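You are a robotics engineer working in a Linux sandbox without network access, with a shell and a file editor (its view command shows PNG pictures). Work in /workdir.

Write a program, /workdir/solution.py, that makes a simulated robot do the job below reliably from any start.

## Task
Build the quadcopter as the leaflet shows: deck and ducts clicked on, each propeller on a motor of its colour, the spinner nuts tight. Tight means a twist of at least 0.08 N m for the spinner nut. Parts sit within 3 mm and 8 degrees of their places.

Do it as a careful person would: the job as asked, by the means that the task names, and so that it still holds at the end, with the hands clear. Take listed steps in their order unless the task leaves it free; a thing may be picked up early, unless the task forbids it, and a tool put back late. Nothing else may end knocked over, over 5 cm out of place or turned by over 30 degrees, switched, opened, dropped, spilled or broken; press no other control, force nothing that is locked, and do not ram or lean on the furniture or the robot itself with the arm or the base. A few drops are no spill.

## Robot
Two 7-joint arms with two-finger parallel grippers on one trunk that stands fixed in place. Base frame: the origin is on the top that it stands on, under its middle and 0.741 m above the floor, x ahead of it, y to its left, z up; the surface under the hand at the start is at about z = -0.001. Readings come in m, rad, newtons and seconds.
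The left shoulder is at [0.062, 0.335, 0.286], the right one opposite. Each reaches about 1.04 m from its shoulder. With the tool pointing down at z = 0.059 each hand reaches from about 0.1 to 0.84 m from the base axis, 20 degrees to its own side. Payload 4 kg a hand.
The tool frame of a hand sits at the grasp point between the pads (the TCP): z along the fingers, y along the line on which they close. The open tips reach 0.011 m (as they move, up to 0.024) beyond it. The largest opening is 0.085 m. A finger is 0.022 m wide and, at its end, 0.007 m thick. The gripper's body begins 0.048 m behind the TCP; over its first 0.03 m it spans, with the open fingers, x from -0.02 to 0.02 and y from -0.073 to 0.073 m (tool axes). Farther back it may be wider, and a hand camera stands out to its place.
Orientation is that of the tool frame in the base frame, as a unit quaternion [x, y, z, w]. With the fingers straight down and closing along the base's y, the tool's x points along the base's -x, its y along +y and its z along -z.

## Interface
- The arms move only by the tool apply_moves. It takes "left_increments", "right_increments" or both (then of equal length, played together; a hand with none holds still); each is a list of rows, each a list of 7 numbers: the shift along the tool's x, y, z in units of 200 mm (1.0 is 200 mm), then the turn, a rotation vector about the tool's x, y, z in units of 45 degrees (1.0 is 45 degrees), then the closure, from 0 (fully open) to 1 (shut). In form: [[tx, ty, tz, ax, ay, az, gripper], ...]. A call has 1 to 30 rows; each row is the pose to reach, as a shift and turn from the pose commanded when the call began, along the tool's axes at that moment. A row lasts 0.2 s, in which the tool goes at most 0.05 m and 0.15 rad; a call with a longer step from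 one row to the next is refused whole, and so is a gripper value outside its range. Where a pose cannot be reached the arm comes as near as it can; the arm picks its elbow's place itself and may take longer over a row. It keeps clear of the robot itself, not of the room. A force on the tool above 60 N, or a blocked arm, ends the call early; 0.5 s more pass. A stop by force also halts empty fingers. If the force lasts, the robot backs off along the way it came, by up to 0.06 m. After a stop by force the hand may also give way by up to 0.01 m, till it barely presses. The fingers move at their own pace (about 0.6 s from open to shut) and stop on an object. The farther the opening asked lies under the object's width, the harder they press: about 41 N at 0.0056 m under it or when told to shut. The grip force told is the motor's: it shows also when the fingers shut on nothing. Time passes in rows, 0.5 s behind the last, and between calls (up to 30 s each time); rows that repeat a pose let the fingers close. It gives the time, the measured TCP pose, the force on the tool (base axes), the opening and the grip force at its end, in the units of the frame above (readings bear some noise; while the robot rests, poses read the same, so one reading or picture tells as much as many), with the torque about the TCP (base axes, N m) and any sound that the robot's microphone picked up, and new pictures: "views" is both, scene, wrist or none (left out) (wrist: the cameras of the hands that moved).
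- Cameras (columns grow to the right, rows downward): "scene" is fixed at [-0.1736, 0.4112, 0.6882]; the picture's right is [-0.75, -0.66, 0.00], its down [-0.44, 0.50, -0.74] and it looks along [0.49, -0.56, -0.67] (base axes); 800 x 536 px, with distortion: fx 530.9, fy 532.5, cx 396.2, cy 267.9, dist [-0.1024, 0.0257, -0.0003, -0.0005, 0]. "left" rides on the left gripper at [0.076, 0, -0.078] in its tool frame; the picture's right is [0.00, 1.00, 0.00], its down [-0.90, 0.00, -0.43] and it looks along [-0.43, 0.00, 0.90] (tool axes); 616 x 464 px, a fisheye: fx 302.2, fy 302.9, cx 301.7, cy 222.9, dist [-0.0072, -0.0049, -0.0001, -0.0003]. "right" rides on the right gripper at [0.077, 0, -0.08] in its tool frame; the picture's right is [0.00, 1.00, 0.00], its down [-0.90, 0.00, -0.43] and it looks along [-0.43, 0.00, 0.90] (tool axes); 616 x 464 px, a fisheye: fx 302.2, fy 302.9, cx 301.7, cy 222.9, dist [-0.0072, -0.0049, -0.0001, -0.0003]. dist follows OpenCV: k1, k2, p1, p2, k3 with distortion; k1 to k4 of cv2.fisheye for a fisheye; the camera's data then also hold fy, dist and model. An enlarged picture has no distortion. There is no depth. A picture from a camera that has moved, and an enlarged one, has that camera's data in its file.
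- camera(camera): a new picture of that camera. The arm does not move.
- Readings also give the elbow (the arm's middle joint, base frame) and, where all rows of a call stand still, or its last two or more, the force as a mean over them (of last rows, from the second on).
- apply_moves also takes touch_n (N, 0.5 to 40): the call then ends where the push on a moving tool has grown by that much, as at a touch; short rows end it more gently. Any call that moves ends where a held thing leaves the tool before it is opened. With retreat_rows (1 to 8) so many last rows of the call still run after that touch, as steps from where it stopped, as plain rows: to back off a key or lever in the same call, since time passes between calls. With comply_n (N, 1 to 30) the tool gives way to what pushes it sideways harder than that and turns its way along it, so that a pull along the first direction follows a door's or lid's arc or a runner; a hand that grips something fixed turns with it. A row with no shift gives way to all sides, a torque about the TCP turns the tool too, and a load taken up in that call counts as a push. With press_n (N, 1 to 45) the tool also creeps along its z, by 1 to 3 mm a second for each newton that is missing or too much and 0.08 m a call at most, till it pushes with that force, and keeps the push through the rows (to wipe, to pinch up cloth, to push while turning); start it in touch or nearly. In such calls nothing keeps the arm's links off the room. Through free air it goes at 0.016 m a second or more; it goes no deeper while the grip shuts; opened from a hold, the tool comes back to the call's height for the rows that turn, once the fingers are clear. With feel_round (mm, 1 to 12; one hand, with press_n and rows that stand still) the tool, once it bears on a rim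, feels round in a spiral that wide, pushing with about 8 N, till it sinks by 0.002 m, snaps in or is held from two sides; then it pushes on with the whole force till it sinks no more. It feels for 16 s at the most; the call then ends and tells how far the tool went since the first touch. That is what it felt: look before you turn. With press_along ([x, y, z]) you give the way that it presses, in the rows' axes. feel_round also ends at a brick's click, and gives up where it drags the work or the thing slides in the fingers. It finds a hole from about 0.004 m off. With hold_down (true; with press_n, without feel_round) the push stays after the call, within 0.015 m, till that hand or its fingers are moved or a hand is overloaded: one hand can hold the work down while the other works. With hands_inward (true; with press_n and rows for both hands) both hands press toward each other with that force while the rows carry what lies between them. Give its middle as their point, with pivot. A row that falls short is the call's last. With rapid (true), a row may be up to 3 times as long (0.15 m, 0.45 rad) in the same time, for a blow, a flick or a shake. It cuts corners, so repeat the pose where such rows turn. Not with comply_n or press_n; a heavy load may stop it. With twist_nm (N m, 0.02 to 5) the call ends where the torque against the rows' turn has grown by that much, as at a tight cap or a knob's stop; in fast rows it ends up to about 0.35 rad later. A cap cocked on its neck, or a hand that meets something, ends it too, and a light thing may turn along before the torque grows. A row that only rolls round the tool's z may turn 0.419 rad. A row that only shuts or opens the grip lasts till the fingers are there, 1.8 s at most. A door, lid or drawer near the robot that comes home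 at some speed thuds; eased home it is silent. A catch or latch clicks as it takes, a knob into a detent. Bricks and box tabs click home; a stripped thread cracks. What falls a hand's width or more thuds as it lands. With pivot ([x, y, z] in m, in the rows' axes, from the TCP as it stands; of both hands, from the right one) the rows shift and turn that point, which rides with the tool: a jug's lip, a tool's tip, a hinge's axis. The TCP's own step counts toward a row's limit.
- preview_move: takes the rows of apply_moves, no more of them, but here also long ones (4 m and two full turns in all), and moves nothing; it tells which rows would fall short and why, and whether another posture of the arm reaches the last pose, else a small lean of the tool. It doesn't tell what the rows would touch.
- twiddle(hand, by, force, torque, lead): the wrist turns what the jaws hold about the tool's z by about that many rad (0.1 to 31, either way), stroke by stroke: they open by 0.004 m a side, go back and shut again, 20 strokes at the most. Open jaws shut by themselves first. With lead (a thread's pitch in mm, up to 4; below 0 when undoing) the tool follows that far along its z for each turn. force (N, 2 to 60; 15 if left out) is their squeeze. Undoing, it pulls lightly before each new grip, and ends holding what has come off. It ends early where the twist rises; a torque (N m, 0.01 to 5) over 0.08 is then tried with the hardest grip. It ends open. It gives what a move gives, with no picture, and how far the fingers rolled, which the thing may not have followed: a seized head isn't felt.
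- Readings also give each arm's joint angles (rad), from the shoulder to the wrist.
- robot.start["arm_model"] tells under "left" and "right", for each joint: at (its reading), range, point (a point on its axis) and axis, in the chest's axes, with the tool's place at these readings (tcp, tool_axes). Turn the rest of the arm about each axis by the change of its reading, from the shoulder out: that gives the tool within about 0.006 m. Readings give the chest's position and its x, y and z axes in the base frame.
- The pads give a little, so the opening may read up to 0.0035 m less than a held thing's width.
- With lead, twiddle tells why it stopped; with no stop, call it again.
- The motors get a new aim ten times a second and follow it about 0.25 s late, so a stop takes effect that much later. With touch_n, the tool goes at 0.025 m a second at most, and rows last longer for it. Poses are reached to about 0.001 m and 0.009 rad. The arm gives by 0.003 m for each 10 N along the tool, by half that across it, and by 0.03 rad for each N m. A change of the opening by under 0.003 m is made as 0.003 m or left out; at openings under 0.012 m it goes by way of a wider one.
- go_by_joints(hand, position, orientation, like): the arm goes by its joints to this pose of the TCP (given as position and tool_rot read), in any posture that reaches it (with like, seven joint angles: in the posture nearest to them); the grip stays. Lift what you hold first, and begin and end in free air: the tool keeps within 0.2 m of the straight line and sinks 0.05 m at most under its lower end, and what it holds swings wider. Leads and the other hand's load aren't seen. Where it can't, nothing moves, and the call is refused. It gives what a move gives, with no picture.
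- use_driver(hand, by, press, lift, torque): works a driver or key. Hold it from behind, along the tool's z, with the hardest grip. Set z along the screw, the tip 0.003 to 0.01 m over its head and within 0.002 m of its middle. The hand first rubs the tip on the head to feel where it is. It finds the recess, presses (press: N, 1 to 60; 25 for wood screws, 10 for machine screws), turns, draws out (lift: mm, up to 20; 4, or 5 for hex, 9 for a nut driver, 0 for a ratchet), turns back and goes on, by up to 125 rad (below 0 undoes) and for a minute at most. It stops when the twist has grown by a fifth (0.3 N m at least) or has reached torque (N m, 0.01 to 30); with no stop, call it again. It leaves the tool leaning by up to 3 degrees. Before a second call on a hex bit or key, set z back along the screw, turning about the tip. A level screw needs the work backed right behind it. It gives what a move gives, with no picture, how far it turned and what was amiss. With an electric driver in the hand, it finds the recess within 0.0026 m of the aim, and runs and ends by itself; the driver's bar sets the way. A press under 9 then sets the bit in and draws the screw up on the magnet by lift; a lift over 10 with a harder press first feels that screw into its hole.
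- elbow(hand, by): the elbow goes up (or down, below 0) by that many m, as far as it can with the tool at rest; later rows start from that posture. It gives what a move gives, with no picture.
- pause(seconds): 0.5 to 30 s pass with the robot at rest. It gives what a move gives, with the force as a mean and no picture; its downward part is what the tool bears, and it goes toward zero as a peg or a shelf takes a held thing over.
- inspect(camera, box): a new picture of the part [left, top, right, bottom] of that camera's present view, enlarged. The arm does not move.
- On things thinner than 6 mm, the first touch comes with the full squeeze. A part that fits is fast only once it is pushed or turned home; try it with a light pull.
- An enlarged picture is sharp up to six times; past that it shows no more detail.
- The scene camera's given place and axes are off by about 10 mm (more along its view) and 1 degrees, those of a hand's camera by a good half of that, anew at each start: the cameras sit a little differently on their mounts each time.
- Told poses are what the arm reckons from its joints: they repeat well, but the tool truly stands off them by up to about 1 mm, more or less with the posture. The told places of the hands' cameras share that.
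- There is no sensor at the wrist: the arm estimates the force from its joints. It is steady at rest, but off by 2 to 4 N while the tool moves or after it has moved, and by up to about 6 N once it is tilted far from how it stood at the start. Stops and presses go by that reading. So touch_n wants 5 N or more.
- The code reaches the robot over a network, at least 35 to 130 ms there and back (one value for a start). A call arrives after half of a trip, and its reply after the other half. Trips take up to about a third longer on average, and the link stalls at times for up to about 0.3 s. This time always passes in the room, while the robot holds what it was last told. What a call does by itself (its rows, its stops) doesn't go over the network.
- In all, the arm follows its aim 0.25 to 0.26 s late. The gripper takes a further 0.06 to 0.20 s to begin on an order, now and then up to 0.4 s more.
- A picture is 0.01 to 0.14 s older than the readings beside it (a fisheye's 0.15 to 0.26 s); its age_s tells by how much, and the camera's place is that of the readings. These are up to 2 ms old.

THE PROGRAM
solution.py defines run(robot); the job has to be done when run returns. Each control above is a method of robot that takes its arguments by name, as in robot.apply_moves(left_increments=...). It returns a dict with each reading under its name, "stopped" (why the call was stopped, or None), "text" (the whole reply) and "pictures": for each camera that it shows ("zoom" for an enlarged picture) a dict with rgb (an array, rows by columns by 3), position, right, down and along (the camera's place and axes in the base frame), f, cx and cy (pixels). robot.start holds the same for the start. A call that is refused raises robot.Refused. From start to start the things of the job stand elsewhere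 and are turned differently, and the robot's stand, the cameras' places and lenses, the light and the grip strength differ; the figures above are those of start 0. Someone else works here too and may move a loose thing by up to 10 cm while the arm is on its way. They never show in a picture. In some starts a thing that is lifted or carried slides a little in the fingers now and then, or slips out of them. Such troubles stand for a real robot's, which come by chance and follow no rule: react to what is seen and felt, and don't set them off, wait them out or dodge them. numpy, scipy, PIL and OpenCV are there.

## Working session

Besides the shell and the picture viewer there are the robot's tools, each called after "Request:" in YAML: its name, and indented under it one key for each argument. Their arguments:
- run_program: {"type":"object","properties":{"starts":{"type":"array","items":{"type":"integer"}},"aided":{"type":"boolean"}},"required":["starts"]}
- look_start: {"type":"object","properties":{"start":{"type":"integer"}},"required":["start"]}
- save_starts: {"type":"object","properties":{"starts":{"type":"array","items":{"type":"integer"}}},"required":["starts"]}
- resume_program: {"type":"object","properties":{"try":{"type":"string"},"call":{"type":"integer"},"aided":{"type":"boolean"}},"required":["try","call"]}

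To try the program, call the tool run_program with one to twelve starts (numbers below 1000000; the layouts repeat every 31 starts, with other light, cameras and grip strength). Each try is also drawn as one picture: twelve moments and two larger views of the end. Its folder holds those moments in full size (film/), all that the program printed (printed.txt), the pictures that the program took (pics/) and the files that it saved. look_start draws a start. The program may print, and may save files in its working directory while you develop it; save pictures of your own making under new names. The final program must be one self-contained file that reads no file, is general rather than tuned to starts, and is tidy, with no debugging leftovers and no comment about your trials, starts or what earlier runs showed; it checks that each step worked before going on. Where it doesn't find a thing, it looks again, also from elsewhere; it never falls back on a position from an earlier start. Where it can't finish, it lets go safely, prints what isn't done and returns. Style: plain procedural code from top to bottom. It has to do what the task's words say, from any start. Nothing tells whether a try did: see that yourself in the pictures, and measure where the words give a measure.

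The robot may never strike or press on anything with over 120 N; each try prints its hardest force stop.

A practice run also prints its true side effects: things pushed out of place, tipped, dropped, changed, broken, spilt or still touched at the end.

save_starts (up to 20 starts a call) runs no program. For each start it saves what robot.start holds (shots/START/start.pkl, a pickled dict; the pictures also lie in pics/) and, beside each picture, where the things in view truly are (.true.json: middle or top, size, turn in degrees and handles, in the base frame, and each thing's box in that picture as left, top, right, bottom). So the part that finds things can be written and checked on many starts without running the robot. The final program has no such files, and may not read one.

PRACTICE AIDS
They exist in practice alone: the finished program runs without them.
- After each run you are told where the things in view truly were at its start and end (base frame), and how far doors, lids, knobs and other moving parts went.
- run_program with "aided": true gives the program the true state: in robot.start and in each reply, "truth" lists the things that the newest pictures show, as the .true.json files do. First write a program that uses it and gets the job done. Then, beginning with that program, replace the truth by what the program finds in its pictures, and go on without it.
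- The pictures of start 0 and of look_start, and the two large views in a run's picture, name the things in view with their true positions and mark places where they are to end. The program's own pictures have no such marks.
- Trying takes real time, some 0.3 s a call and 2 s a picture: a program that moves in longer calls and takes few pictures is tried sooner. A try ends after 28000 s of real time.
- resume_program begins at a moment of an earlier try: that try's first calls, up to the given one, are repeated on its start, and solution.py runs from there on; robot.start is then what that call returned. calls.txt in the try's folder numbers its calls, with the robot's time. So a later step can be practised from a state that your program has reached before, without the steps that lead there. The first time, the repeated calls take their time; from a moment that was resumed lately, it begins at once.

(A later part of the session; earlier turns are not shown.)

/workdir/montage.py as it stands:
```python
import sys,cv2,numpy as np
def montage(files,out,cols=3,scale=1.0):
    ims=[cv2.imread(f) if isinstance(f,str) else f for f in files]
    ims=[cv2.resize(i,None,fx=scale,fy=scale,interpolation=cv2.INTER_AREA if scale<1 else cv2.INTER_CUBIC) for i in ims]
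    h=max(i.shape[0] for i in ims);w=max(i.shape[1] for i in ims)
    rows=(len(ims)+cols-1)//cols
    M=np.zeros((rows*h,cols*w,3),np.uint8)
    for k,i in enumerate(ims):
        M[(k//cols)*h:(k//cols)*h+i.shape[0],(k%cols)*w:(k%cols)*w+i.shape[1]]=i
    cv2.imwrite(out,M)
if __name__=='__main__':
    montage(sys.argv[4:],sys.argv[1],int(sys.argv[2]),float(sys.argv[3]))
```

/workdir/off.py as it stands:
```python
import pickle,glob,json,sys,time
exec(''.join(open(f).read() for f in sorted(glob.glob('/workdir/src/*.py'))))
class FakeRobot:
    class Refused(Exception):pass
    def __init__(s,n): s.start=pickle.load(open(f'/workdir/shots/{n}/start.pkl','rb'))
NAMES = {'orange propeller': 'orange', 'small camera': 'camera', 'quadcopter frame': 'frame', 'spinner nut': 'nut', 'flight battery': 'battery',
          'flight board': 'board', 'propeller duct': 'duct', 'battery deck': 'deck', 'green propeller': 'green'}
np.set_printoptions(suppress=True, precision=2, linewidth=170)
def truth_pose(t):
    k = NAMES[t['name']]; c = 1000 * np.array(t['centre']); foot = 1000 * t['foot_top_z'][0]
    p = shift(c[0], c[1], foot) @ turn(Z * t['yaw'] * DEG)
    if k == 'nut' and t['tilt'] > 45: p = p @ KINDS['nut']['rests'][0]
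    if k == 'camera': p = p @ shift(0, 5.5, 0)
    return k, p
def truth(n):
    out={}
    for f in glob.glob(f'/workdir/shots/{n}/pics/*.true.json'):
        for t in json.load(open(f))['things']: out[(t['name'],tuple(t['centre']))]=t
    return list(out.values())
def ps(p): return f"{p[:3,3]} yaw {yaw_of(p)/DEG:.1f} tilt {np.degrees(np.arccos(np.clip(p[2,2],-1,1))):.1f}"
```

```bash
cd /workdir && cat dry.py && cat worlds.txt && cat dryall.sh && cat getview.py && cat dev/dbg.py | head -150; tail -30 runs/036_start25/calls.txt | cut -c1-200
```

```text
exec(open('/workdir/off.py').read())
V='-v' in sys.argv
def setj(hand,j):
    t=forward(hand,j)[0][0]; R=world['readings']
    R[hand+'_joint angles']=list(j); R[hand+'_position']=t[:3,3]/1000; R[hand+'_tool_rot']=Rotation.from_matrix(t[:3,:3]).as_quat()
    world['arms'][hand]['aim']=t
    c,r=arm_balls(hand,j,opening_of(hand)); d=(room_distance(c[0,:-12])-r[:-12])
    st=[]; f=sys._getframe()
    while f: st.append(f.f_code.co_name); f=f.f_back
    if 'slide_leaflet' not in st:
        S['wall']=min(S['wall'],d.min())
        if d.min()<0: print('   WALL %.0f'%d.min(),r[d.argmin()],c[0,d.argmin()].round(),st[2:6])
def swing(hand,joints,pose=None):
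    S['t']+=0.8+np.abs(joints-joints_of(hand)).max()/0.35; setj(hand,joints); return True
def send(hand,poses,**o):
    j=joints_of(hand); arm=world['arms'][hand]; S['t']+=0.6+0.2*len(poses)
    for pose in poses[::-3][::-1]:
        for _ in range(4):
            tool, points, axes = (v[0] for v in forward(hand, j))
            e = np.r_[(pose[:3, 3] - tool[:3, 3]) / 1000, rotvec_of(pose @ inverse(tool))]
            J = np.hstack([np.cross(axes, tool[:3, 3] - points) / 1000, axes]).T
            j=j+J.T@np.linalg.solve(J@J.T+1e-6*np.eye(6),e)
    world['readings'][hand+'_opening']=(arm['width']-1 if arm['load'] else 85.5*(1-arm['closure']))/1000
    setj(hand,j); world['snapped']=world['snapped'] or 'press_n' in o
    return {'stopped':None}
sight=still_there=lambda *a:True
sight_load=lambda *a:True
holding=lambda hand:bool(world['arms'][hand]['load'])
def tighten(hand): S['t']+=150; return True
def check_seat(hand,thing,seat): thing['pose']=things_of('frame')[0]['pose']@seat; return 0.
survey=lambda:None
meets_body=lambda *a:False
def find_lost():
    for t in things_of(None,"lost"):
        if t["pose"] is not None: t["state"]="loose"
look_round=lambda t:None
def take_stock(hand):
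    S['log'].append('s:SLIDE'); R=world['room']; L=R['leaflets']==0; side=CELLS@R['axes'][:,1]
    R['leaflets']=ndimage.distance_transform_edt(~((L|ndimage.shift(L,SLIDE/CELL*R['axes'][:2,1],order=0))&(side>world['slot'])),(0.87*CELL,CELL))
def wrapf(n):
    f=globals()[n]
    def g(*a,**k):
        t=time.time(); src=ps(a[0]['pose']) if isinstance(a[0],dict) else ''; r=f(*a,**k)
        if n=='travel':
            if not r: pickle.dump((world,a),open('tmp/route_%s_%d.pkl'%(S['dir'].split('start')[-1],min(3,S['log'].count('!travel'))),'wb')); S['log'].append('!travel'); V and print('   travel FAILED',a[0],ps(a[1]))
        elif a[1] is not None:
            S['log'].append(('' if n=='mount' else n[0]+':')+a[0]['kind'][:4]+('~' if a[1]['slack'] else '.')+a[1]['hand'][0]+('' if r else '!'))
            V and print(n,a[0]['kind'],a[1]['hand'],src,'->',ps(a[1]['target']),'hold',ps(a[1]['tool']),r)
        return r
    globals()[n]=g
for n in ('mount','relocate','travel','shove'):
    if n in globals(): wrapf(n)
def load(d):
    world.clear(); world.update(pickle.load(open(f'{d}/world.pkl','rb'))); world.setdefault('taken',[]); world.setdefault('foreign',np.False_); world['slot']=None; world['leeway']=0; world['falls']=[]; world['dice']=np.random.default_rng(0); S['dir']=d
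    for t in world['things']: t.setdefault('faint',False); t.setdefault('snapped',False); t.setdefault('moves',0)
    for a in world['arms'].values(): a.setdefault('met',[])
    world['fixtures']=[(stand_model(),HERE)]+[f[:2] for f in world['fixtures'][1:]]
    if len(world['fixtures'])>1:
        R=world['room']; cl=(R['clutter']==0)&~(distance_to(*world['fixtures'][1][:2],CELLS.reshape(-1,3)).reshape(CELLS.shape[:2])<40); R['clutter']=CELL*ndimage.distance_transform_edt(~cl)
    S.update(t=0,wall=1e3,log=[])
S={}
if __name__=='__main__':
  for d in [a for a in sys.argv[1:] if a[0]!='-']:
    load(d); t=time.time(); lost=[t_['kind'] for t_ in things_of(None,'lost')]
    missing=[]; idle=0
    for jobs in [list(s) for s in STEPS]:
        for _ in range(12+8*len(jobs)):
            n=len(S['log'])
            if jobs: advance(jobs)
            idle=idle+1 if len(S['log'])==n else 0
            if idle>len(jobs) or sum('!' in l for l in S['log'][-8:])==8: break
        find_lost()
        if jobs: pickle.dump((world,jobs),open('tmp/stuck_%s_%s.pkl'%(d.split('start')[-1],jobs[0][0]),'wb'))
        missing+=[(j,[t_['pose'][:2,3].round().tolist() for t_ in things_of(j,'loose')]) for j in {j[0] for j in jobs}]
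    print(d[-8:],'LOST' if lost else '',lost or '','MISSING' if missing else 'ok',missing or '','cpu %d robot %d wall %.0f'%(time.time()-t,S['t'],S['wall']),' '.join(l for l in S['log'] if V or ':' in l and 'r:nut' not in l or '!' in l),'nut moves',sum('r:nut' in l for l in S['log']),flush=True)
runs/024_start0
runs/024_start1
runs/025_start2
runs/024_start3
runs/024_start4
runs/017_start5
runs/025_start6
runs/017_start7
runs/025_start8
runs/025_start9
runs/020_start10
runs/020_start11
runs/020_start12
runs/025_start13
runs/025_start14
runs/020_start15
runs/020_start16
runs/020_start17
runs/020_start18
runs/025_start19
runs/025_start20
export OMP_NUM_THREADS=1 OPENBLAS_NUM_THREADS=1; cd /workdir; cat worlds.txt | xargs -P2 -n1 timeout 400 python3 dry.py 2>&1
exec(open('/workdir/off.py').read())
import re,os
_T={}
def thumbs(d):
    if d not in _T:
        c=f'{d}/thumbs.pkl'
        if not os.path.exists(c):
            fs=sorted(glob.glob(d+'/pics/*_zoom.png')); pickle.dump((fs,np.array([cv2.resize(255*(cv2.imread(f,cv2.IMREAD_REDUCED_COLOR_4)/255.)**.7,(24,24),interpolation=cv2.INTER_AREA)[2:].ravel() for f in fs],np.float32)),open(c,'wb'))
        _T[d]=pickle.load(open(c,'rb'))
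    return _T[d]
def load_world(d):
    world.clear(); world.update(pickle.load(open(d+'/world.pkl','rb'))); world['falls']=[]; world['leeway']=0; world['dice']=np.random.default_rng(0); world['fixtures'][0]=(stand_model(),HERE)
def views_of(d,n):
    fs,T=thumbs(d); t=cv2.resize(cv2.imread(f'{d}/f{n:03d}.jpg'),(24,24),interpolation=cv2.INTER_AREA)[2:].ravel(); f=fs[np.abs(T-t).mean(1).argmin()]
    j=json.load(open(f[:-3]+'json')); j['rgb']=cv2.imread(f)[:,:,::-1].copy(); told=told_pose(j)
    return [{**j,'hand':h,'told':told,'pose':told@e,'tool':told@inverse(a['mount']),'cast':a['cast'],'bodies':[]} for h,a in world['arms'].items() for e in (a['error'],HERE)]
import time as _time, pickle as _pickle, traceback as _tb
np.set_printoptions(suppress=True, precision=2, linewidth=170)
_D = dict(n=0, depth=0, calls=0, truth=[], t0=_time.time(), last=None)
_NAMES = {'orange propeller': 'orange', 'small camera': 'camera', 'quadcopter frame': 'frame', 'spinner nut': 'nut', 'flight battery': 'battery',
          'flight board': 'board', 'propeller duct': 'duct', 'battery deck': 'deck', 'green propeller': 'green'}
def _p(*a):
    with open('log.txt', 'a') as f: f.write('  ' * _D['depth'] + ' '.join(str(x) for x in a) + '\n')
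def _ps(p): return f"{p[:3,3]} yaw {(yaw_of(p) if abs(p[2,0])<0.8 else np.arctan2(p[1,2],p[0,2]))/DEG:.1f} tilt {np.degrees(np.arccos(np.clip(p[2,2],-1,1))):.1f}"
def _fmt(a):
    if isinstance(a, np.ndarray): return _ps(a) if a.shape == (4, 4) else str(a)[:80]
    if isinstance(a, dict):
        if 'kind' in a and 'pose' in a: return f"<{a['kind']} {a.get('state')} {_fmt(a['pose'])}>"
        if 'hand' in a and 'cost' in a: return f"<plan {a['hand']} w{a['width']} o{a.get('opening')} cost {a['cost']:.2f} hold {_ps(a['tool'])} target {_ps(a['target']) if 'target' in a else ''}>"
        return '{..}'
    if callable(a): return 'fn'
    return str(a)[:80]
def _overlay(v, items, text=''):
    im = (255 * (v['rgb'][:, :, ::-1] / 255.) ** 0.7).astype(np.uint8).copy()
    for m, p, o in items:
        P, N = contours(m, p, v, o)
        for u in project(v, P): cv2.circle(im, (int(u[0] * 8), int(u[1] * 8)), 9, (255, 0, 255), -1, cv2.LINE_AA, 3)
    cv2.putText(im, text, (5, 20), 0, 0.6, (0, 0, 0), 3); cv2.putText(im, text, (5, 20), 0, 0.6, (255, 255, 255), 1)
    return im
_fit = fit
def fit(model, pose, views, spread, axes=HERE, others=(), **k):
    r = _fit(model, pose, views, spread, axes, others, **k); r['_dbg'] = (model, views, others, pose); return r
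_agrees = agrees
def agrees(found, *a, **k):
    ok = _agrees(found, *a, **k)
    if '_dbg' in found and found is not _D['last']:
        _D['last'] = found; _D['n'] += 1
        model, views, others, first = found['_dbg']
        name = next((n for n in KINDS if KINDS[n]['model'] is model), 'frame+')
        text = f"{_D['n']} {name} e{found['edges']:.2f} c{found['colours']:.2f} {'ok' if ok else 'NO'}"
        _p('fit', text, _ps(found['pose']), 'moved', found['pose'][:3, 3] - first[:3, 3])
        cv2.imwrite(f"f{_D['n']:03d}.jpg", _overlay(views, [(model, found['pose'], others)], text), [1, 85])
    return ok
def _wrap(name):
    f = globals()[name]
    def g(*a, **k):
        t = _time.time()
        _p(f"> {name}", *[_fmt(x) for x in a], *[f"{n}={_fmt(x)}" for n, x in k.items()], f"[call {_D['calls']} t {world['readings'].get('time_s')}]")
        _D['depth'] += 1
        try: r = f(*a, **k)
        finally: _D['depth'] -= 1
        extra = ''
        if name == 'sight_load' and r: extra = 'held ' + _ps(world['arms'][a[0]]['load'][1])
        _p(f"< {name}", _fmt(r), extra, f"({_time.time()-t:.1f}s)")
        return r
    globals()[name] = g
for _n in 'calibrate take_hold lift set_down insert plan_seating plan_shift sight_load let_go travel adopt press_home tighten check_seat survey find look_round fit_part clear_away steady_frame'.split():
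    if _n in globals(): _wrap(_n)
class _Robot:
    def __init__(s, r): s.r = r; s.start = r.start; s.Refused = r.Refused
    def __getattr__(s, n):
        def g(**k):
            try: r = getattr(s.r, n)(**k)
            except s.Refused as e: _p('REFUSED', n, e, *([joints_of(k['hand']), np.array(k['like']), 1000 * np.array(k['position'])] if 'like' in k else [])); raise
            _D['calls'] += 1
            if r.get('truth'): _D['truth'] = r['truth']
            extra = [l for l in r['text'].split('\n') if l and not l.startswith(('time_s', 'left_', 'right_', 'chest', 'truth', 'left joints', 'right joints', 'stops so far', 'hardest press', 'head pan'))]
            opts = {a: b for a, b in k.items() if 'increments' not in a}
            if n not in ('inspect', 'camera') and (extra or r['stopped'] or (opts and n != 'go_by_joints')):
                h = k.get('hand') or ('left' if 'left_increments' in k else 'right')
                _p(f"#{_D['calls']} {n} {opts if n!='go_by_joints' else ''} pos", 1000 * np.array(r.get(h + '_position', [0])), 'F', r.get(h + '_wrist_force'), 'M', r.get(h + '_moment'), 'open', r.get(h + '_opening'), r.get(h + '_grasp_force'), 'STOP' if r['stopped'] else '', extra)
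            return r
        return g
def _save_world(name):
    for t in world['things']: t.pop('view', None)
    _pickle.dump({k: v for k, v in world.items() if k not in ('robot', 'views')}, open(name, 'wb'))
def _snap(hand, name, centre=None, radius=110):
    v = close_up(hand, middle_of(things_of('frame')[0]) if centre is None else centre, radius)
    cv2.imwrite(name + '.jpg', _overlay(v, [], name), [1, 88])
def _truth_pose(t, table=None):
    k = _NAMES[t['name']]; c = 1000 * np.array(t['centre']); foot = 1000 * t['foot_top_z'][0]
    p = shift(c[0], c[1], foot) @ turn(Z * t['yaw'] * DEG)
    if k == 'nut' and t['tilt'] > 45: p = p @ KINDS['nut']['rests'][0]
    if k == 'camera': p = p @ shift(0, 5.5, 0)
    return k, p
def _load_world(robot, path):
    world.clear(); world.update(_pickle.load(open(path, 'rb'))); world['robot'] = robot; world['views'] = []
    note(robot.start)
_D['zooms'] = []
_recognise = recognise
def recognise(view, thing, spot, *a, **k):
    t = _time.time(); r = _recognise(view, thing, spot, *a, **k); _p('recognise', view['hand'], thing['kind'], spot, k or '', r, f'{_time.time()-t:.1f}s')
    return r
for _n in 'look_at reconsider sweep mount relocate put_away find_lost building_sites'.split(): _wrap(_n)
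def _report():
    _p('TIME', world['readings'].get('time_s'), 'calls', _D['calls'], 'real', round(_time.time() - _D['t0']))
    for t in world['things']: _p('THING', t['kind'], t['state'], _ps(t['pose']) if t['pose'] is not None else '')
    for h, a in world['arms'].items(): _p('ARM', h, a['calibrated'], a['error'][:3, 3], 1000 * rotvec_of(a['error']), round(a['table'], 2))
    if world['room']: _p('ROOM', {k: round(float(v)) for k, v in world['room'].items() if np.ndim(v) == 0}, yaw_of(world['room']['axes']) / DEG)
def _map(name):
    R = world['room']; im = np.zeros((*CELLS.shape[:2], 3), np.uint8); best = np.full(CELLS.shape[:2], 1e9)
    for v in world['views']:
        d = np.where(v['seen'], np.linalg.norm((CELLS - v['pose'][:3, 3])[..., :2], axis=2), 1e9); m = d < best; best[m] = d[m]
        im[m] = sample(v['rgb'], v['pixels'])[m][:, ::-1]
    im = cv2.resize(im, None, fx=2, fy=2)
    def line(mask, col):
        cv2.drawContours(im, cv2.findContours(cv2.resize(mask.astype(np.uint8), None, fx=2, fy=2, interpolation=0), cv2.RETR_LIST, 1)[0], -1, col, 1)
    line(R['inside'], (255, 255, 0)); line(R['clutter'] == 0, (0, 0, 255))
    P = lambda p: tuple(int(x) for x in (2 * (p - CELLS[0, 0]) / CELL)[1::-1])
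    for t in things_of(None, 'loose', 'seated'): cv2.circle(im, P(middle_of(t)), int(KINDS[t['kind']]['radius'] / 2) + 2, (0, 255, 0), 1)
    for v in world['views']: cv2.drawMarker(im, P(v['pose'][:3, 3]), (255, 255, 255) if v['hand'] == 'right' else (255, 0, 255), 0, 8)
    im = im[::-1, ::-1][30:560, 40:].copy(); cv2.putText(im, name + ' ' + ' '.join(t['kind'] for t in things_of(None, 'lost')), (5, 20), 0, 0.6, (255, 255, 255), 1)
    cv2.imwrite(name + '.png', im); return im
_run = run
def run(robot):
    try: _run(_Robot(robot))
    except Exception: _p(_tb.format_exc()); raise
    finally:
        _report(); _map('map_end')
_survey = survey
def survey():
    _survey(); _report(); _map('map'); _save_world('world.pkl')
_advance = advance
def advance(jobs):
    _p('==== ADVANCE', [j[0] for j in jobs], 'call', _D['calls'])
    if world['falls']: _pickle.dump(dict(things=[{k: v for k, v in t.items() if k != 'view'} for t in world['things']], jobs=jobs, **{k: world.get(k) for k in 'readings falls taken site slot'.split()}), open(f"state{_D['calls']}.pkl", 'wb'))
    _advance(jobs)
_check_seat = check_seat
def check_seat(hand, thing, seat):
    r = _check_seat(hand, thing, seat)
    if _D['last']: _p('SEAT', thing['kind'], r, _ps(inverse(things_of('frame')[0]['pose'] @ seat) @ _D['last']['pose']))
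    return r
_swing = swing
def swing(hand, joints, pose=None):
    j, t, c = joints_of(hand), world['readings']['time_s'], _D['calls']
    t0 = world['robot'].r.pause(seconds=0.5)['time_s'] if _D.get('timing') else t
    r = _swing(hand, joints, pose)
    if _D['calls'] == c + 1 and (_D.get('timing') or np.abs(joints_of(hand) - joints).max() > 0.1):
        _p('SWING', hand, 'delta', joints - j, 'max %.2f' % np.abs(joints - j).max(), 'time %.1f' % (world['readings']['time_s'] - t0), 'joint err %.3f' % np.abs(joints_of(hand) - joints).max(), 'pose err', '' if pose is None else np.round(gap(pose, tool_pose(hand)), 3))
    return r

_tighten = tighten
def tighten(hand):
    j = joints_of(hand); r = _tighten(hand); _p('TWIDDLE joints', j, '->', joints_of(hand)); return r
for _n in 'slide_leaflet make_room make_fast keep_to_frame'.split(): _wrap(_n)
52 72.8 s go_by_joints
53 73.6 s apply_moves
54 73.6 s camera
55 77.5 s go_by_joints
56 78.3 s apply_moves
57 78.3 s camera
58 81.2 s go_by_joints
59 81.9 s apply_moves
60 82.0 s camera
61 82.3 s inspect
62 85.1 s go_by_joints
63 85.8 s apply_moves
64 85.9 s camera
65 90.0 s go_by_joints
66 90.8 s apply_moves
67 90.8 s camera
68 96.5 s go_by_joints
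69 101.5 s go_by_joints
70 102.2 s apply_moves
71 102.3 s camera
72 108.2 s go_by_joints
73 111.2 s go_by_joints
74 116.5 s go_by_joints
75 118.4 s go_by_joints
76 119.2 s apply_moves
77 119.2 s camera
78 124.8 s go_by_joints
79 127.3 s go_by_joints
80 129.8 s go_by_joints
81 132.4 s go_by_joints
```

```bash
cd /workdir && grep -v "fit \|recognise.*False" runs/036_start25/log.txt | tail -n +30 | cut -c1-160 | head -120
```

```text
      recognise right duct [ -63.17 -437.7    13.5 ]  True 0.3s
      recognise right nut [  19.89 -377.98    8.15]  True 0.3s
      recognise right nut [ 112.55 -796.23    8.15]  True 0.7s
    < look_at right  (18.4s)
    > look_at [ 226.34 -803.09    0.  ] 310 0.0 [call 45 t 53.1]
      > travel right [ 226.34 -803.09  310.  ] yaw 19.4 tilt 180.0 [call 45 t 53.1]
      < travel True  (5.3s)
      recognise right orange [ 245.25 -748.51   20.25]  True 0.5s
      recognise right nut [ 337.07 -820.15    8.15]  True 0.4s
      recognise right nut [ 223.59 -858.29    8.15]  True 0.3s
    < look_at right  (11.9s)
    > look_at [-129.86 -712.96    0.  ] 310 0.0 [call 51 t 66.2]
      > travel right [ -94.24 -641.06  299.44] yaw -116.4 tilt 165.0 [call 51 t 66.2]
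      < travel True  (3.0s)
    < look_at right  (5.6s)
    > look_at [ 283.25 -595.94    0.  ] 310 0.0 [call 54 t 73.6]
      > travel right [ 283.25 -595.94  310.  ] yaw -50.0 tilt 180.0 [call 54 t 73.6]
      < travel True  (2.2s)
    < look_at right  (6.0s)
    > look_at [ 337.27 -381.95    0.  ] 310 0.0 [call 57 t 78.3]
      > travel right [ 337.27 -381.95  310.  ] yaw -10.6 tilt 180.0 [call 57 t 78.3]
      < travel True  (1.8s)
      recognise right duct [ 264.78 -242.88   13.5 ]  True 1.2s
    < look_at right  (6.6s)
    > look_at [ 391.56 -169.48    0.  ] 310 0.0 [call 61 t 81.9]
      > travel right [ 391.56 -169.48  310.  ] yaw 25.8 tilt 180.0 [call 61 t 81.9]
      < travel True  (1.7s)
    < look_at right  (5.4s)
    > look_at [ 31.4  -78.01   0.  ] 310 0.0 [call 64 t 85.8]
      > travel right [ 31.4  -78.01 310.  ] yaw 96.4 tilt 180.0 [call 64 t 85.8]
        SWING right delta [ 1.25 -0.28  0.02  0.28 -0.   -0.01  0.  ] max 1.25 time 4.2 joint err 0.107 pose err [0.69 0.01]
      < travel True  (2.3s)
    < look_at right  (5.1s)
    > look_at [-111.44 -495.65    0.  ] 310 0.0 [call 67 t 90.8]
      > travel right [-111.44 -495.65  310.  ] yaw -136.0 tilt 180.0 [call 67 t 90.8]
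      < travel True  (5.7s)
    < look_at right  (8.1s)
    > look_at [ -57.42 -282.96    0.  ] 310 0.0 [call 71 t 102.2]
      > travel right [-131.88 -253.09  299.44] yaw 158.1 tilt 165.0 [call 71 t 102.2]
        SWING right delta [ 0.91  0.08 -0.35  0.05 -0.    0.02 -0.07] max 0.91 time 3.0 joint err 0.103 pose err [0.59 0.  ]
        SWING right delta [ 0.12 -0.11  0.13 -0.3  -0.08  0.1   0.42] max 0.42 time 1.9 joint err 0.176 pose err [0.76 0.  ]
      < travel True  (19.8s)
    < look_at right  (22.7s)
  < sweep None  (151.4s)
  > calibrate right <duct loose [ -63.63 -438.93   -3.2 ] yaw 15.3 tilt 0.4> [call 77 t 119.2]
  < calibrate False  (0.0s)
  > calibrate right <duct loose [ 202.86 -385.37   -2.  ] yaw 72.1 tilt 0.4> [call 77 t 119.2]
  < calibrate False  (0.0s)
  > calibrate right <duct loose [ 266.2  -245.13   -2.33] yaw 40.7 tilt 0.5> [call 77 t 119.2]
  < calibrate False  (0.0s)
  > calibrate right <duct loose [ 126.95 -218.37   -3.33] yaw 55.4 tilt 0.5> [call 77 t 119.2]
  < calibrate False  (0.0s)
  > sweep 1.2 False [call 77 t 119.2]
  < sweep None  (0.0s)
  > calibrate left <duct loose [ -63.63 -438.93   -3.2 ] yaw 15.3 tilt 0.4> [call 77 t 119.2]
  < calibrate False  (0.0s)
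  > calibrate left <duct loose [ 202.86 -385.37   -2.  ] yaw 72.1 tilt 0.4> [call 77 t 119.2]
  < calibrate False  (0.0s)
  > calibrate left <duct loose [ 126.95 -218.37   -3.33] yaw 55.4 tilt 0.5> [call 77 t 119.2]
  < calibrate False  (0.0s)
  > calibrate left <duct loose [ 266.2  -245.13   -2.33] yaw 40.7 tilt 0.5> [call 77 t 119.2]
  < calibrate False  (0.1s)
  > sweep 1.2 False [call 77 t 119.2]
  < sweep None  (0.0s)
  > calibrate right <duct loose [ -63.63 -438.93   -3.2 ] yaw 15.3 tilt 0.4> [call 77 t 119.2]
  < calibrate False  (0.0s)
  > calibrate right <duct loose [ 202.86 -385.37   -2.  ] yaw 72.1 tilt 0.4> [call 77 t 119.2]
  < calibrate False  (0.0s)
  > calibrate right <duct loose [ 266.2  -245.13   -2.33] yaw 40.7 tilt 0.5> [call 77 t 119.2]
  < calibrate False  (0.1s)
  > calibrate right <duct loose [ 126.95 -218.37   -3.33] yaw 55.4 tilt 0.5> [call 77 t 119.2]
  < calibrate False  (0.0s)
  > sweep 1.2 False [call 77 t 119.2]
  < sweep None  (0.0s)
  > calibrate left <duct loose [ -63.63 -438.93   -3.2 ] yaw 15.3 tilt 0.4> [call 77 t 119.2]
  < calibrate False  (0.0s)
  > calibrate left <duct loose [ 202.86 -385.37   -2.  ] yaw 72.1 tilt 0.4> [call 77 t 119.2]
  < calibrate False  (0.0s)
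  > calibrate left <duct loose [ 126.95 -218.37   -3.33] yaw 55.4 tilt 0.5> [call 77 t 119.2]
  < calibrate False  (0.0s)
  > calibrate left <duct loose [ 266.2  -245.13   -2.33] yaw 40.7 tilt 0.5> [call 77 t 119.2]
  < calibrate False  (0.1s)
  > sweep 1.2 False [call 77 t 119.2]
  < sweep None  (0.0s)
< survey None  (178.0s)
TIME 119.2 calls 77 real 178
THING duct loose [ 202.86 -385.37   -2.  ] yaw 72.1 tilt 0.4
THING duct loose [ 126.95 -218.37   -3.33] yaw 55.4 tilt 0.5
THING duct loose [ -63.63 -438.93   -3.2 ] yaw 15.3 tilt 0.4
THING duct loose [ 266.2  -245.13   -2.33] yaw 40.7 tilt 0.5
THING frame loose [ 166.18 -549.65   -0.78] yaw -113.8 tilt 0.6
THING camera loose [155.85 -53.51   1.18] yaw 74.5 tilt 0.3
THING board loose [ -31.65 -620.31   -1.19] yaw 50.3 tilt 0.7
THING deck loose [-146.94 -582.19    2.92] yaw 82.0 tilt 0.4
THING battery loose [  37.03 -680.09   -1.42] yaw 80.7 tilt 1.2
THING orange loose [ 119.37 -708.59   16.16] yaw 72.9 tilt 0.6
THING orange loose [ 244.8  -747.29   15.78] yaw 72.9 tilt 0.1
THING green loose [ 159.72 -721.44   15.54] yaw 72.9 tilt 0.6
THING green loose [ 199.96 -733.62   15.62] yaw 72.9 tilt 0.5
THING nut loose [  28.3  -376.29    4.3 ] yaw 142.9 tilt 90.0
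THING nut loose [ 114.48 -788.99    4.87] yaw -94.1 tilt 89.7
THING nut loose [ 331.56 -813.97    4.69] yaw -57.4 tilt 90.3
THING nut loose [ 223.53 -850.47    6.49] yaw -92.6 tilt 90.2
ARM left False [0. 0. 0.] [0. 0. 0.] 0.0
ARM right False [0. 0. 0.] [0. 0. 0.] 0.0
ROOM {'front': -140, 'right': -838, 'back': 662} -14.25
> put_away right [call 77 t 119.2]
< put_away None  (0.0s)
> travel right [ 399.86 -250.01  580.  ] yaw 14.3 tilt 159.9 [call 77 t 119.2]
< travel True  (12.1s)
> put_away left [call 81 t 132.4]
< put_away None  (0.0s)
TIME 132.4 calls 81 real 190
THING duct loose [ 202.86 -385.37   -2.  ] yaw 72.1 tilt 0.4
THING duct loose [ 126.95 -218.37   -3.33] yaw 55.4 tilt 0.5
THING duct loose [ -63.63 -438.93   -3.2 ] yaw 15.3 tilt 0.4
THING duct loose [ 266.2  -245.13   -2.33] yaw 40.7 tilt 0.5
THING frame loose [ 166.18 -549.65   -0.78] yaw -113.8 tilt 0.6
THING camera loose [155.85 -53.51   1.18] yaw 74.5 tilt 0.3
THING board loose [ -31.65 -620.31   -1.19] yaw 50.3 tilt 0.7
```

```bash
cd /workdir && cat lg.sh; bash lg.sh 036_start21 | tail -70 | cut -c1-220
```

```text
#!/bin/bash
# usage: lg.sh [run-dir-pattern]
d=$(ls -d /workdir/runs/*$1 | tail -1); echo $d
sed '/^Traceback/,/^$/{/^[A-Z]/!d}' $d/log.txt | grep -v "[<>] travel.*\(True\|call\)\|> plan_\|adopt\|go_by\|let_go\|> sight_load\|building_sites\|^ *\[\|plan_seating\|plan_shift <\|^THING\|> mount\|> relocate\|put_away\|> keep_to\|keep_to_frame True\|[<>] check_seat\|< look_\|< sweep\|< find_lost\|> make_fast\|> tighten" | sed 's/apply_moves //; s/M \[[^]]*\] //; s/; the commanded pose.*//; s/the force on the tool changed by as much as was asked/touch/; s/  */ /g'
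 > look_at [ 329.44 -470.3 -1.82] 230 0.049208937634816596 [call 929 t 2071.2]
 fit 308 nut e0.83 c0.92 ok [ 319.78 -467.83 11.52] yaw -12.9 tilt 117.0 moved [ 0.26 -0.61 0.01]
 recognise left nut [ 328.47 -472.74 6.95] True 1.0s
 > sweep -2.212802041997905 False [call 933 t 2077.9]
 > look_at [ 329.07 -469.95 -1.82] 130 [call 933 t 2077.9]
 fit 309 nut e0.87 c0.96 ok [ 319.5 -468.22 11.51] yaw -12.7 tilt 117.0 moved [-0.27 0.01 0. ]
 recognise left nut [ 327.96 -470.93 6.95] True 0.5s
< plan_shift None (0.0s)
< plan_shift None (0.2s)
< plan_shift None (0.1s)
> make_room [{'kind': 'nut', 'pose': array([[ -0.44, 0.22, 0.87, 319.5 ],
< make_room False (0.0s)
==== ADVANCE ['nut'] call 937
> find_lost [call 937 t 2081.8]
 > look_round <nut lost [ 319.5 -468.22 11.51] yaw -12.7 tilt 117.0> [call 937 t 2081.8]
 > look_at [ 328.8 -470.32 -1.82] 230 -0.47200655550647785 [call 937 t 2081.8]
 fit 310 nut e0.85 c0.96 ok [ 320.43 -468.35 11.52] yaw -12.9 tilt 117.0 moved [ 0.26 -0.41 0.01]
 recognise left nut [ 327.99 -472.27 6.95] True 0.5s
 > sweep -0.96269333479027 False [call 941 t 2088.4]
< plan_shift None (0.0s)
< plan_shift None (0.1s)
< plan_shift None (0.1s)
> make_room [{'kind': 'nut', 'pose': array([[ -0.44, 0.22, 0.87, 320.43],
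< make_room False (0.0s)
==== ADVANCE ['nut'] call 941
> find_lost [call 941 t 2088.4]
 > look_round <nut lost [ 320.43 -468.35 11.52] yaw -12.9 tilt 117.0> [call 941 t 2088.4]
 > look_at [ 329.72 -470.48 -1.82] 230 1.6468207577713536 [call 941 t 2088.4]
 fit 311 nut e0.80 c0.96 ok [ 320.2 -467.87 11.5 ] yaw -13.0 tilt 117.0 moved [ 0.01 0.12 -0.01]
 recognise left nut [ 327.34 -469.27 6.95] True 1.1s
 > sweep 1.7817083631244754 False [call 945 t 2100.8]
 > look_at [ 329.49 -470.01 -1.82] 130 [call 945 t 2100.8]
 fit 312 nut e0.86 c0.96 ok [ 319.98 -468.31 11.51] yaw -12.7 tilt 117.0 moved [-0.08 -0.09 0. ]
 recognise left nut [ 328.25 -472.11 6.95] True 0.6s
< plan_shift None (0.0s)
< plan_shift None (0.2s)
< plan_shift None (0.1s)
> make_room [{'kind': 'nut', 'pose': array([[ -0.44, 0.22, 0.87, 319.98],
< make_room False (0.0s)
==== ADVANCE ['nut'] call 949
> find_lost [call 949 t 2110.0]
 > look_round <nut lost [ 319.98 -468.31 11.51] yaw -12.7 tilt 117.0> [call 949 t 2110.0]
 > look_at [ 329.28 -470.41 -1.82] 230 1.4910114455093129 [call 949 t 2110.0]
 fit 313 nut e0.83 c0.96 ok [ 320.12 -467.78 11.51] yaw -13.0 tilt 117.0 moved [0.38 0.88 0. ]
 recognise left nut [ 328.08 -468.75 6.95] True 1.1s
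 > sweep -1.3055145299055888 False [call 953 t 2119.0]
 > look_at [ 329.41 -469.92 -1.82] 130 [call 953 t 2119.0]
 fit 314 nut e0.87 c0.96 ok [ 319.93 -468.3 11.5 ] yaw -12.8 tilt 117.0 moved [-0.05 -0.91 -0.01]
 recognise left nut [ 328.23 -472.1 6.95] True 0.5s
< plan_shift None (0.0s)
< plan_shift None (0.2s)
< plan_shift None (0.1s)
> make_room [{'kind': 'nut', 'pose': array([[ -0.44, 0.22, 0.87, 319.93],
< make_room False (0.0s)
==== ADVANCE ['nut'] call 957
> find_lost [call 957 t 2128.1]
 > look_round <nut lost [ 319.93 -468.3 11.5 ] yaw -12.8 tilt 117.0> [call 957 t 2128.1]
 > look_at [ 329.23 -470.42 -1.82] 230 -1.399340127861924 [call 957 t 2128.1]
 fit 315 nut e0.86 c0.96 ok [ 320.49 -468.3 11.53] yaw -12.9 tilt 117.0 moved [-0.2 -0.71 0.02]
 recognise left nut [ 328.51 -473.11 6.95] True 0.5s
 > sweep 1.2062477646864753 False [call 961 t 2134.7]
< plan_shift None (0.0s)
< plan_shift None (0.1s)
< plan_shift None (0.1s)
> make_room [{'kind': 'nut', 'pose': array([[ -0.44, 0.22, 0.87, 320.49],
< make_room False (0.0s)
TIME 2141.7 calls 963 real 2426
ARM left True [-0.44 0.27 4.76] [13.52 5.51 -4.13] -1.2
ARM right True [ 0.71 -3.57 -2.17] [-1.05 14.26 -0.92] -2.43
ROOM {'front': -65, 'right': -546, 'back': 731} 12.999999999999998
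```

View /workdir/runs/036_start21/map_end.png

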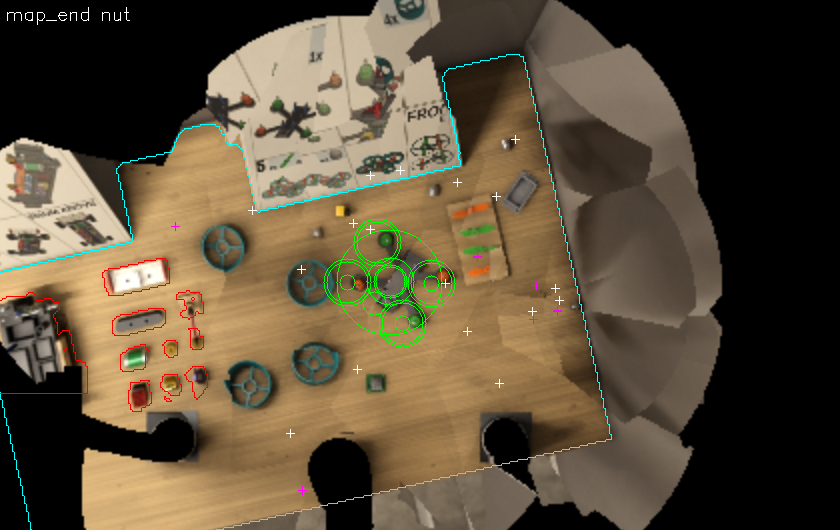

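```bash
cd /workdir && grep -n "THING nut\|relocate <nut\|mount <nut\|< relocate\|< mount\|STOP.*left the" runs/036_start21/log.txt | cut -c1-260 | tail -32; ls runs/036_start21/f31*.jpg
```

```text
1023:> relocate <nut loose [ 657.51 -333.62    5.76] yaw -168.7 tilt 90.0> <plan right w16.3 o32.3 cost 9.03 hold [-15.14  -0.    22.58] yaw -180.0 tilt 150.0 target [430.   110.    -1.82] yaw -50.5 tilt 0.0> [call 543 t 871.9]
1047:< relocate True  (42.0s)
1060:> mount <nut loose [430.83 111.1   -2.46] yaw -57.7 tilt 0.0> <plan right w16.3 o32.3 cost 2.25 hold [ 0.   -0.   27.88] yaw 120.0 tilt 180.0 target [68. 50. 36.] yaw 90.0 tilt 0.0> [call 566 t 922.3]
1106:< mount True  (288.7s)
1121:> relocate <nut loose [ 337.3  -463.68    5.73] yaw -6.8 tilt 90.0> <plan right w23.2 o39.2 cost 7.14 hold [-19.94   9.47   6.96] yaw 59.1 tilt 82.6 target [245.79  14.84   6.34] yaw -66.8 tilt 90.0> [call 594 t 1124.2]
1130:    #604 apply_moves {} pos [ 345.4 -453.    55.8] F [-1.3, 0.9, -1.3] M [-0.23, -0.07, -0.27] open 0.0039 0.0 STOP ['stopped in row 9 (right hand): the held thing left the tool; the commanded pose is now the measured one']
1136:< relocate False  (13.7s)
1169:> relocate <nut loose [ 549.61 -188.29    5.75] yaw -10.2 tilt 90.0> <plan right w16.3 o32.3 cost 0.39 hold [-18.28  -0.     6.  ] yaw 0.0 tilt 90.0 target [423.09 101.83   6.34] yaw 49.8 tilt 90.0> [call 614 t 1167.0]
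1193:< relocate True  (31.1s)
1208:> relocate <nut loose [421.5  103.14   5.71] yaw 49.8 tilt 90.0> <plan left w16.3 o32.3 cost 10.16 hold [-19.31  -0.    19.87] yaw 0.0 tilt 130.0 target [430.   110.    -1.82] yaw 19.8 tilt 0.0> [call 634 t 1210.2]
1235:< relocate True  (40.0s)
1246:> mount <nut loose [429.14 111.14  -1.19] yaw 19.8 tilt 0.0> <plan left w16.3 o32.3 cost 2.06 hold [ 0.   -0.   27.88] yaw -60.0 tilt 180.0 target [-68. -50.  36.] yaw 120.0 tilt 0.0> [call 656 t 1254.6]
1293:< mount True  (272.8s)
1306:> relocate <nut loose [461.97  42.52   5.71] yaw -1.7 tilt 90.0> <plan left w16.3 o32.3 cost 0.43 hold [-18.28  -0.     6.  ] yaw 0.0 tilt 90.0 target [420.9  115.63   6.34] yaw -31.7 tilt 90.0> [call 687 t 1467.8]
1330:< relocate True  (32.1s)
1343:> relocate <nut loose [422.1  117.67   6.95] yaw -31.6 tilt 90.0> <plan right w16.3 o32.3 cost 9.76 hold [-20.18  -0.    17.54] yaw 0.0 tilt 120.0 target [430.   110.    -1.82] yaw -1.5 tilt 0.0> [call 707 t 1517.8]
1369:< relocate True  (35.5s)
1378:> mount <nut loose [429.56 110.27  -2.41] yaw -1.5 tilt 0.0> <plan right w16.3 o32.3 cost 2.07 hold [ 0.    0.   27.88] yaw 60.0 tilt 180.0 target [ 68. -50.  36.] yaw 90.0 tilt 0.0> [call 727 t 1557.0]
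1424:< mount True  (308.9s)
1435:> relocate <nut loose [ 312.99 -469.51    5.73] yaw -10.3 tilt 90.0> <plan right w23.2 o39.2 cost 7.59 hold [-19.74  15.15   9.5 ] yaw 70.0 tilt 90.0 target [239.93   1.4    6.34] yaw 19.7 tilt 90.0> [call 756 t 1768.6]
1445:< relocate False  (13.7s)
1459:> relocate <nut loose [ 313.6  -468.79    5.8 ] yaw -10.1 tilt 90.0> <plan right w23.2 o39.2 cost 8.76 hold [-19.74  15.55   9.5 ] yaw 70.0 tilt 90.0 target [239.94   1.37   6.34] yaw 19.9 tilt 90.0> [call 765 t 1797.0]
1469:< relocate False  (8.4s)
1480:> relocate <nut loose [ 313.56 -468.87    5.8 ] yaw -10.1 tilt 90.0> <plan left w23.2 o39.2 cost 9.38 hold [-19.94  13.72   5.82] yaw 59.1 tilt 82.6 target [260.54   3.13   6.34] yaw 169.9 tilt 90.0> [call 773 t 1810.2]
1490:    #786 apply_moves {} pos [ 322.8 -455.5   37.6] F [-2.5, 0.7, -0.7] M [0.05, -0.42, 0.12] open 0.0013 0.9 STOP ['stopped in row 1 (left hand): the held thing left the tool; the commanded pose is now the measured one']
1496:< relocate False  (17.4s)
1507:> relocate <nut loose [ 314.67 -467.81    6.94] yaw -10.7 tilt 89.7> <plan left w23.2 o39.2 cost 9.60 hold [-19.94  11.96   2.6 ] yaw 56.3 tilt 75.5 target [258.12  -1.97   6.34] yaw 139.3 tilt 90.0> [call 788 t 1843.2]
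1517:< relocate False  (11.9s)
2438:THING nut lost [ 320.49 -468.3    11.53] yaw -12.9 tilt 117.0
2439:THING nut seated [ 373.84 -183.81   34.04] yaw -36.7 tilt 0.1
2440:THING nut seated [374.82 -15.01  33.73] yaw -6.7 tilt 0.1
2441:THING nut seated [ 293.62 -124.11   33.88] yaw -36.7 tilt 0.1
runs/036_start21/f310.jpg
runs/036_start21/f311.jpg
runs/036_start21/f312.jpg
runs/036_start21/f313.jpg
runs/036_start21/f314.jpg
runs/036_start21/f315.jpg
```

```bash
cd /workdir && python3 montage.py tmp/m.png 3 0.6 runs/036_start21/f309.jpg runs/036_start21/f310.jpg runs/036_start21/f311.jpg runs/036_start21/f312.jpg runs/036_start21/f313.jpg runs/036_start21/f314.jpg; sed -n '/^def lying/,$p' src/c_parts.py; grep -n "def nut" -A16 src/c_parts.py
```

```text
def lying(facts, rotation):
    """The pose of a part so turned that touches the level zero, with its middle over the origin."""
    pose, edges = rotation @ shift(0, 0, -facts["height"] / 2), facts["model"]["edges"]
    return shift(0, 0, -(apply(pose, edges[:, :3])[:, 2] - edges[:, 9]).min()) @ pose


def kind(title, model, count, symmetry, radius, height, colours, area, grips, rests=(HERE,), lead=0.0, slant=0, proud=0.0, press=None):
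    """The facts about one kind of part.

    Radius and height bound the part, and area bounds its outline on the map. Rests are the ways it can lie, the usual
    one first: poses, or turns in degrees. Lead is how far it slides into its seat, with the hand leaning by up to slant
    degrees; it then still stands proud by so much. Press gives the fingers' opening, their level on the part and the
    forces that push it home.
    """
    facts = {"title": title, "model": model, "count": count, "symmetry": symmetry, "radius": radius, "height": height,
             "colours": colours.split(), "area": area, "grips": grips, "lead": lead, "slant": slant, "proud": proud, "press": press}
    return {**facts, "rests": [rest if rest.ndim == 2 else lying(facts, turn(rest * DEG)) for rest in rests]}


PEG = 16.1
HUB = grip(Y, 14, (0, 0, 4.5), (2, 3), 1.3)
CLICK = [18, 27, 36, 45]
KINDS = {
    "duct": kind("duct", duct_model(), 4, 4, 44, 27, "teal", (4500, 12500),
                 [grip(way, 4, 40.5 * way + 16 * Z, (3, 8), 6, True) for way in outline(8, 8, 4, 2)[1]]
                 + [grip(np.cross(Z, way), 6, 28 * way + 1.8 * Z, (3, 1.5)) for way in (X, -X, Y, -Y)],
                 [HERE, 180 * Y], lead=15, press=(36, 3.4, CLICK)),
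    "frame": kind("frame", frame_model(), 1, 1, 102, 44, "grey", (8000, 50000), [grip(X, 44, (0, 0, 10), (8, 2), 4)]),
    "camera": kind("camera", camera_model(), 1, 1, 20, 28, "yellow", (400, 2100),
                   [grip(X, 19, (0, 0, 19), (7, 7), 11), grip(Y, 27.5, (0, -5.7, 19), (4, 4), 11),
                    *aslant(grip(X, 19, (0, -4, 19), (6, 6), 11), 30)],
                   [HERE, 90 * Y, -90 * Y, -90 * X, 180 * Y, 48 * X], lead=8, slant=30),
    "board": kind("flight board", board_model(), 1, 2, 26, 14, "grey board", (1150, 2900),
                  box_grips(21.6, 22, (0, 0, 9), (10, 4), 5, True) + [grip(axis, 38, (0, 0, 1), (8, 1)) for axis in (X, Y)],
                  [HERE, 180 * Y, 124 * X, 124 * Y], lead=7, slant=20),
    "deck": kind("deck", deck_model(), 1, 2, 45, 14, "grey", (1400, 6000),
                 box_grips(37.2, 59.2, (0, 0, 9), (10, 4), 3.8, True) + [grip(X, 42.1, (0, 0, 1.2), (8, 1))],
                 [HERE, 180 * Y, 102 * Y], lead=5, press=(13, 2.7, CLICK)),
    "battery": kind("battery", battery_model(), 1, 2, 30, 28, "red", (900, 4800),
                    box_grips(30, 52, (0, 0, 19), (9, 7), 14.5),
                    [HERE, 90 * Y, 180 * Y, 90 * X], lead=9.5, slant=20, proud=2.6, press=(13, 28, [30])),
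    "orange": kind("orange propeller", propeller_model("orange", 16.7 * DEG), 2, 2, 38, 8.3, "orange", (650, 1900),
                   [HUB, *aslant(HUB, 60, 30)], [shift(0, 0, PEG), HERE], lead=16.5, slant=40),
    "green": kind("green propeller", propeller_model("green", -16.7 * DEG), 2, 2, 38, 8.3, "green", (650, 1900),
                  [HUB, *aslant(HUB, 60, 30)], [shift(0, 0, PEG), HERE], lead=16.5, slant=40),
    "nut": kind("spinner nut", nut_model(), 4, 12, 12, 21.4, "grey", (30, 1000), nut_grips(),
                [90 * Y, HERE, 117 * Y], lead=5, proud=3.6),
}
STEPS = [[("camera", shift(0, -51.3, 12.3)), ("board", shift(0, 4, 16.2))],
         [("deck", shift(0, 4, 38.1))],
         [("battery", shift(0, 4, 40.6))],
         [("duct", shift(x, y, 12)) for x, y, _ in MOTORS],
         [(colour, shift(x, y, 27.6) @ turn(Z * PI / 2)) for x, y, colour in MOTORS],
         [("nut", shift(x, y, 36)) for x, y, _ in MOTORS]]

136:def nut_model():
137-    model = new_model()
138-    add_round(model, HERE, 16.35, 0, 12, pitch=1.2)
139-    add_loop(model, HERE, 5.2, 5.2, 2.6, 0, -1, -1)
140-    for a in np.arange(6, 84, 7) * DEG:
141-        add_limb(model, HERE, (12 + 9.45 * np.sin(a)) * Z, 7.55 * np.cos(a), 0.8 * np.tan(a))
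142-    for diameter, top in ((14, 14.5), (11.5, 17.5), (7, 20)):
143-        add_solid(model, HERE, diameter, diameter, diameter / 2, 12, top)
144-    for normal in outline(8, 8, 4, 2)[1]:
145-        for radius, z, slope in ((8.2, 3, 0), (8.2, 9, 0), (7.2, 15, 0.3), (5.2, 19, 0.9), (2.6, 20.9, 2.2)):
146-            add_patch(model, HERE, radius * normal + z * Z, unit(normal + slope * Z), "grey")
147-    return finished({**model, "mirror": True})
148-
149-
150-def grip(axis, width, centre, span, floor=None, ledge=False, up=Z):
151-    """Two opposite faces to hold: their middle, half extent (across, up), and the lowest place for the finger tips.
152-
--
170:def nut_grips():
171-    """A nut is held by its flats, or, where a lying one leaves no room for that, aslant or by its ends."""
172-    flats = [grip(axis, 16.3, (0, 0, 6), (4, 5.5), 3) for axis in outline(8, 8, 4, 2)[1][:6] @ turn(Z * PI / 12)[:3, :3]]
173-    return flats + [grip(np.cos(a) * Y + np.sin(a) * Z, min(23.2, 16.3 + 9.3 * abs(a)), (0, 0, 9.5), (8, 1.5), 3, up=X)
174-                    for a in np.r_[-75:0:15, 15:91:15] * DEG]
175-
176-
177-def lying(facts, rotation):
178-    """The pose of a part so turned that touches the level zero, with its middle over the origin."""
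179-    pose, edges = rotation @ shift(0, 0, -facts["height"] / 2), facts["model"]["edges"]
180-    return shift(0, 0, -(apply(pose, edges[:, :3])[:, 2] - edges[:, 9]).min()) @ pose
181-
182-
183-def kind(title, model, count, symmetry, radius, height, colours, area, grips, rests=(HERE,), lead=0.0, slant=0, proud=0.0, press=None):
184-    """The facts about one kind of part.
185-
186-    Radius and height bound the part, and area bounds its outline on the map. Rests are the ways it can lie, the usual
```

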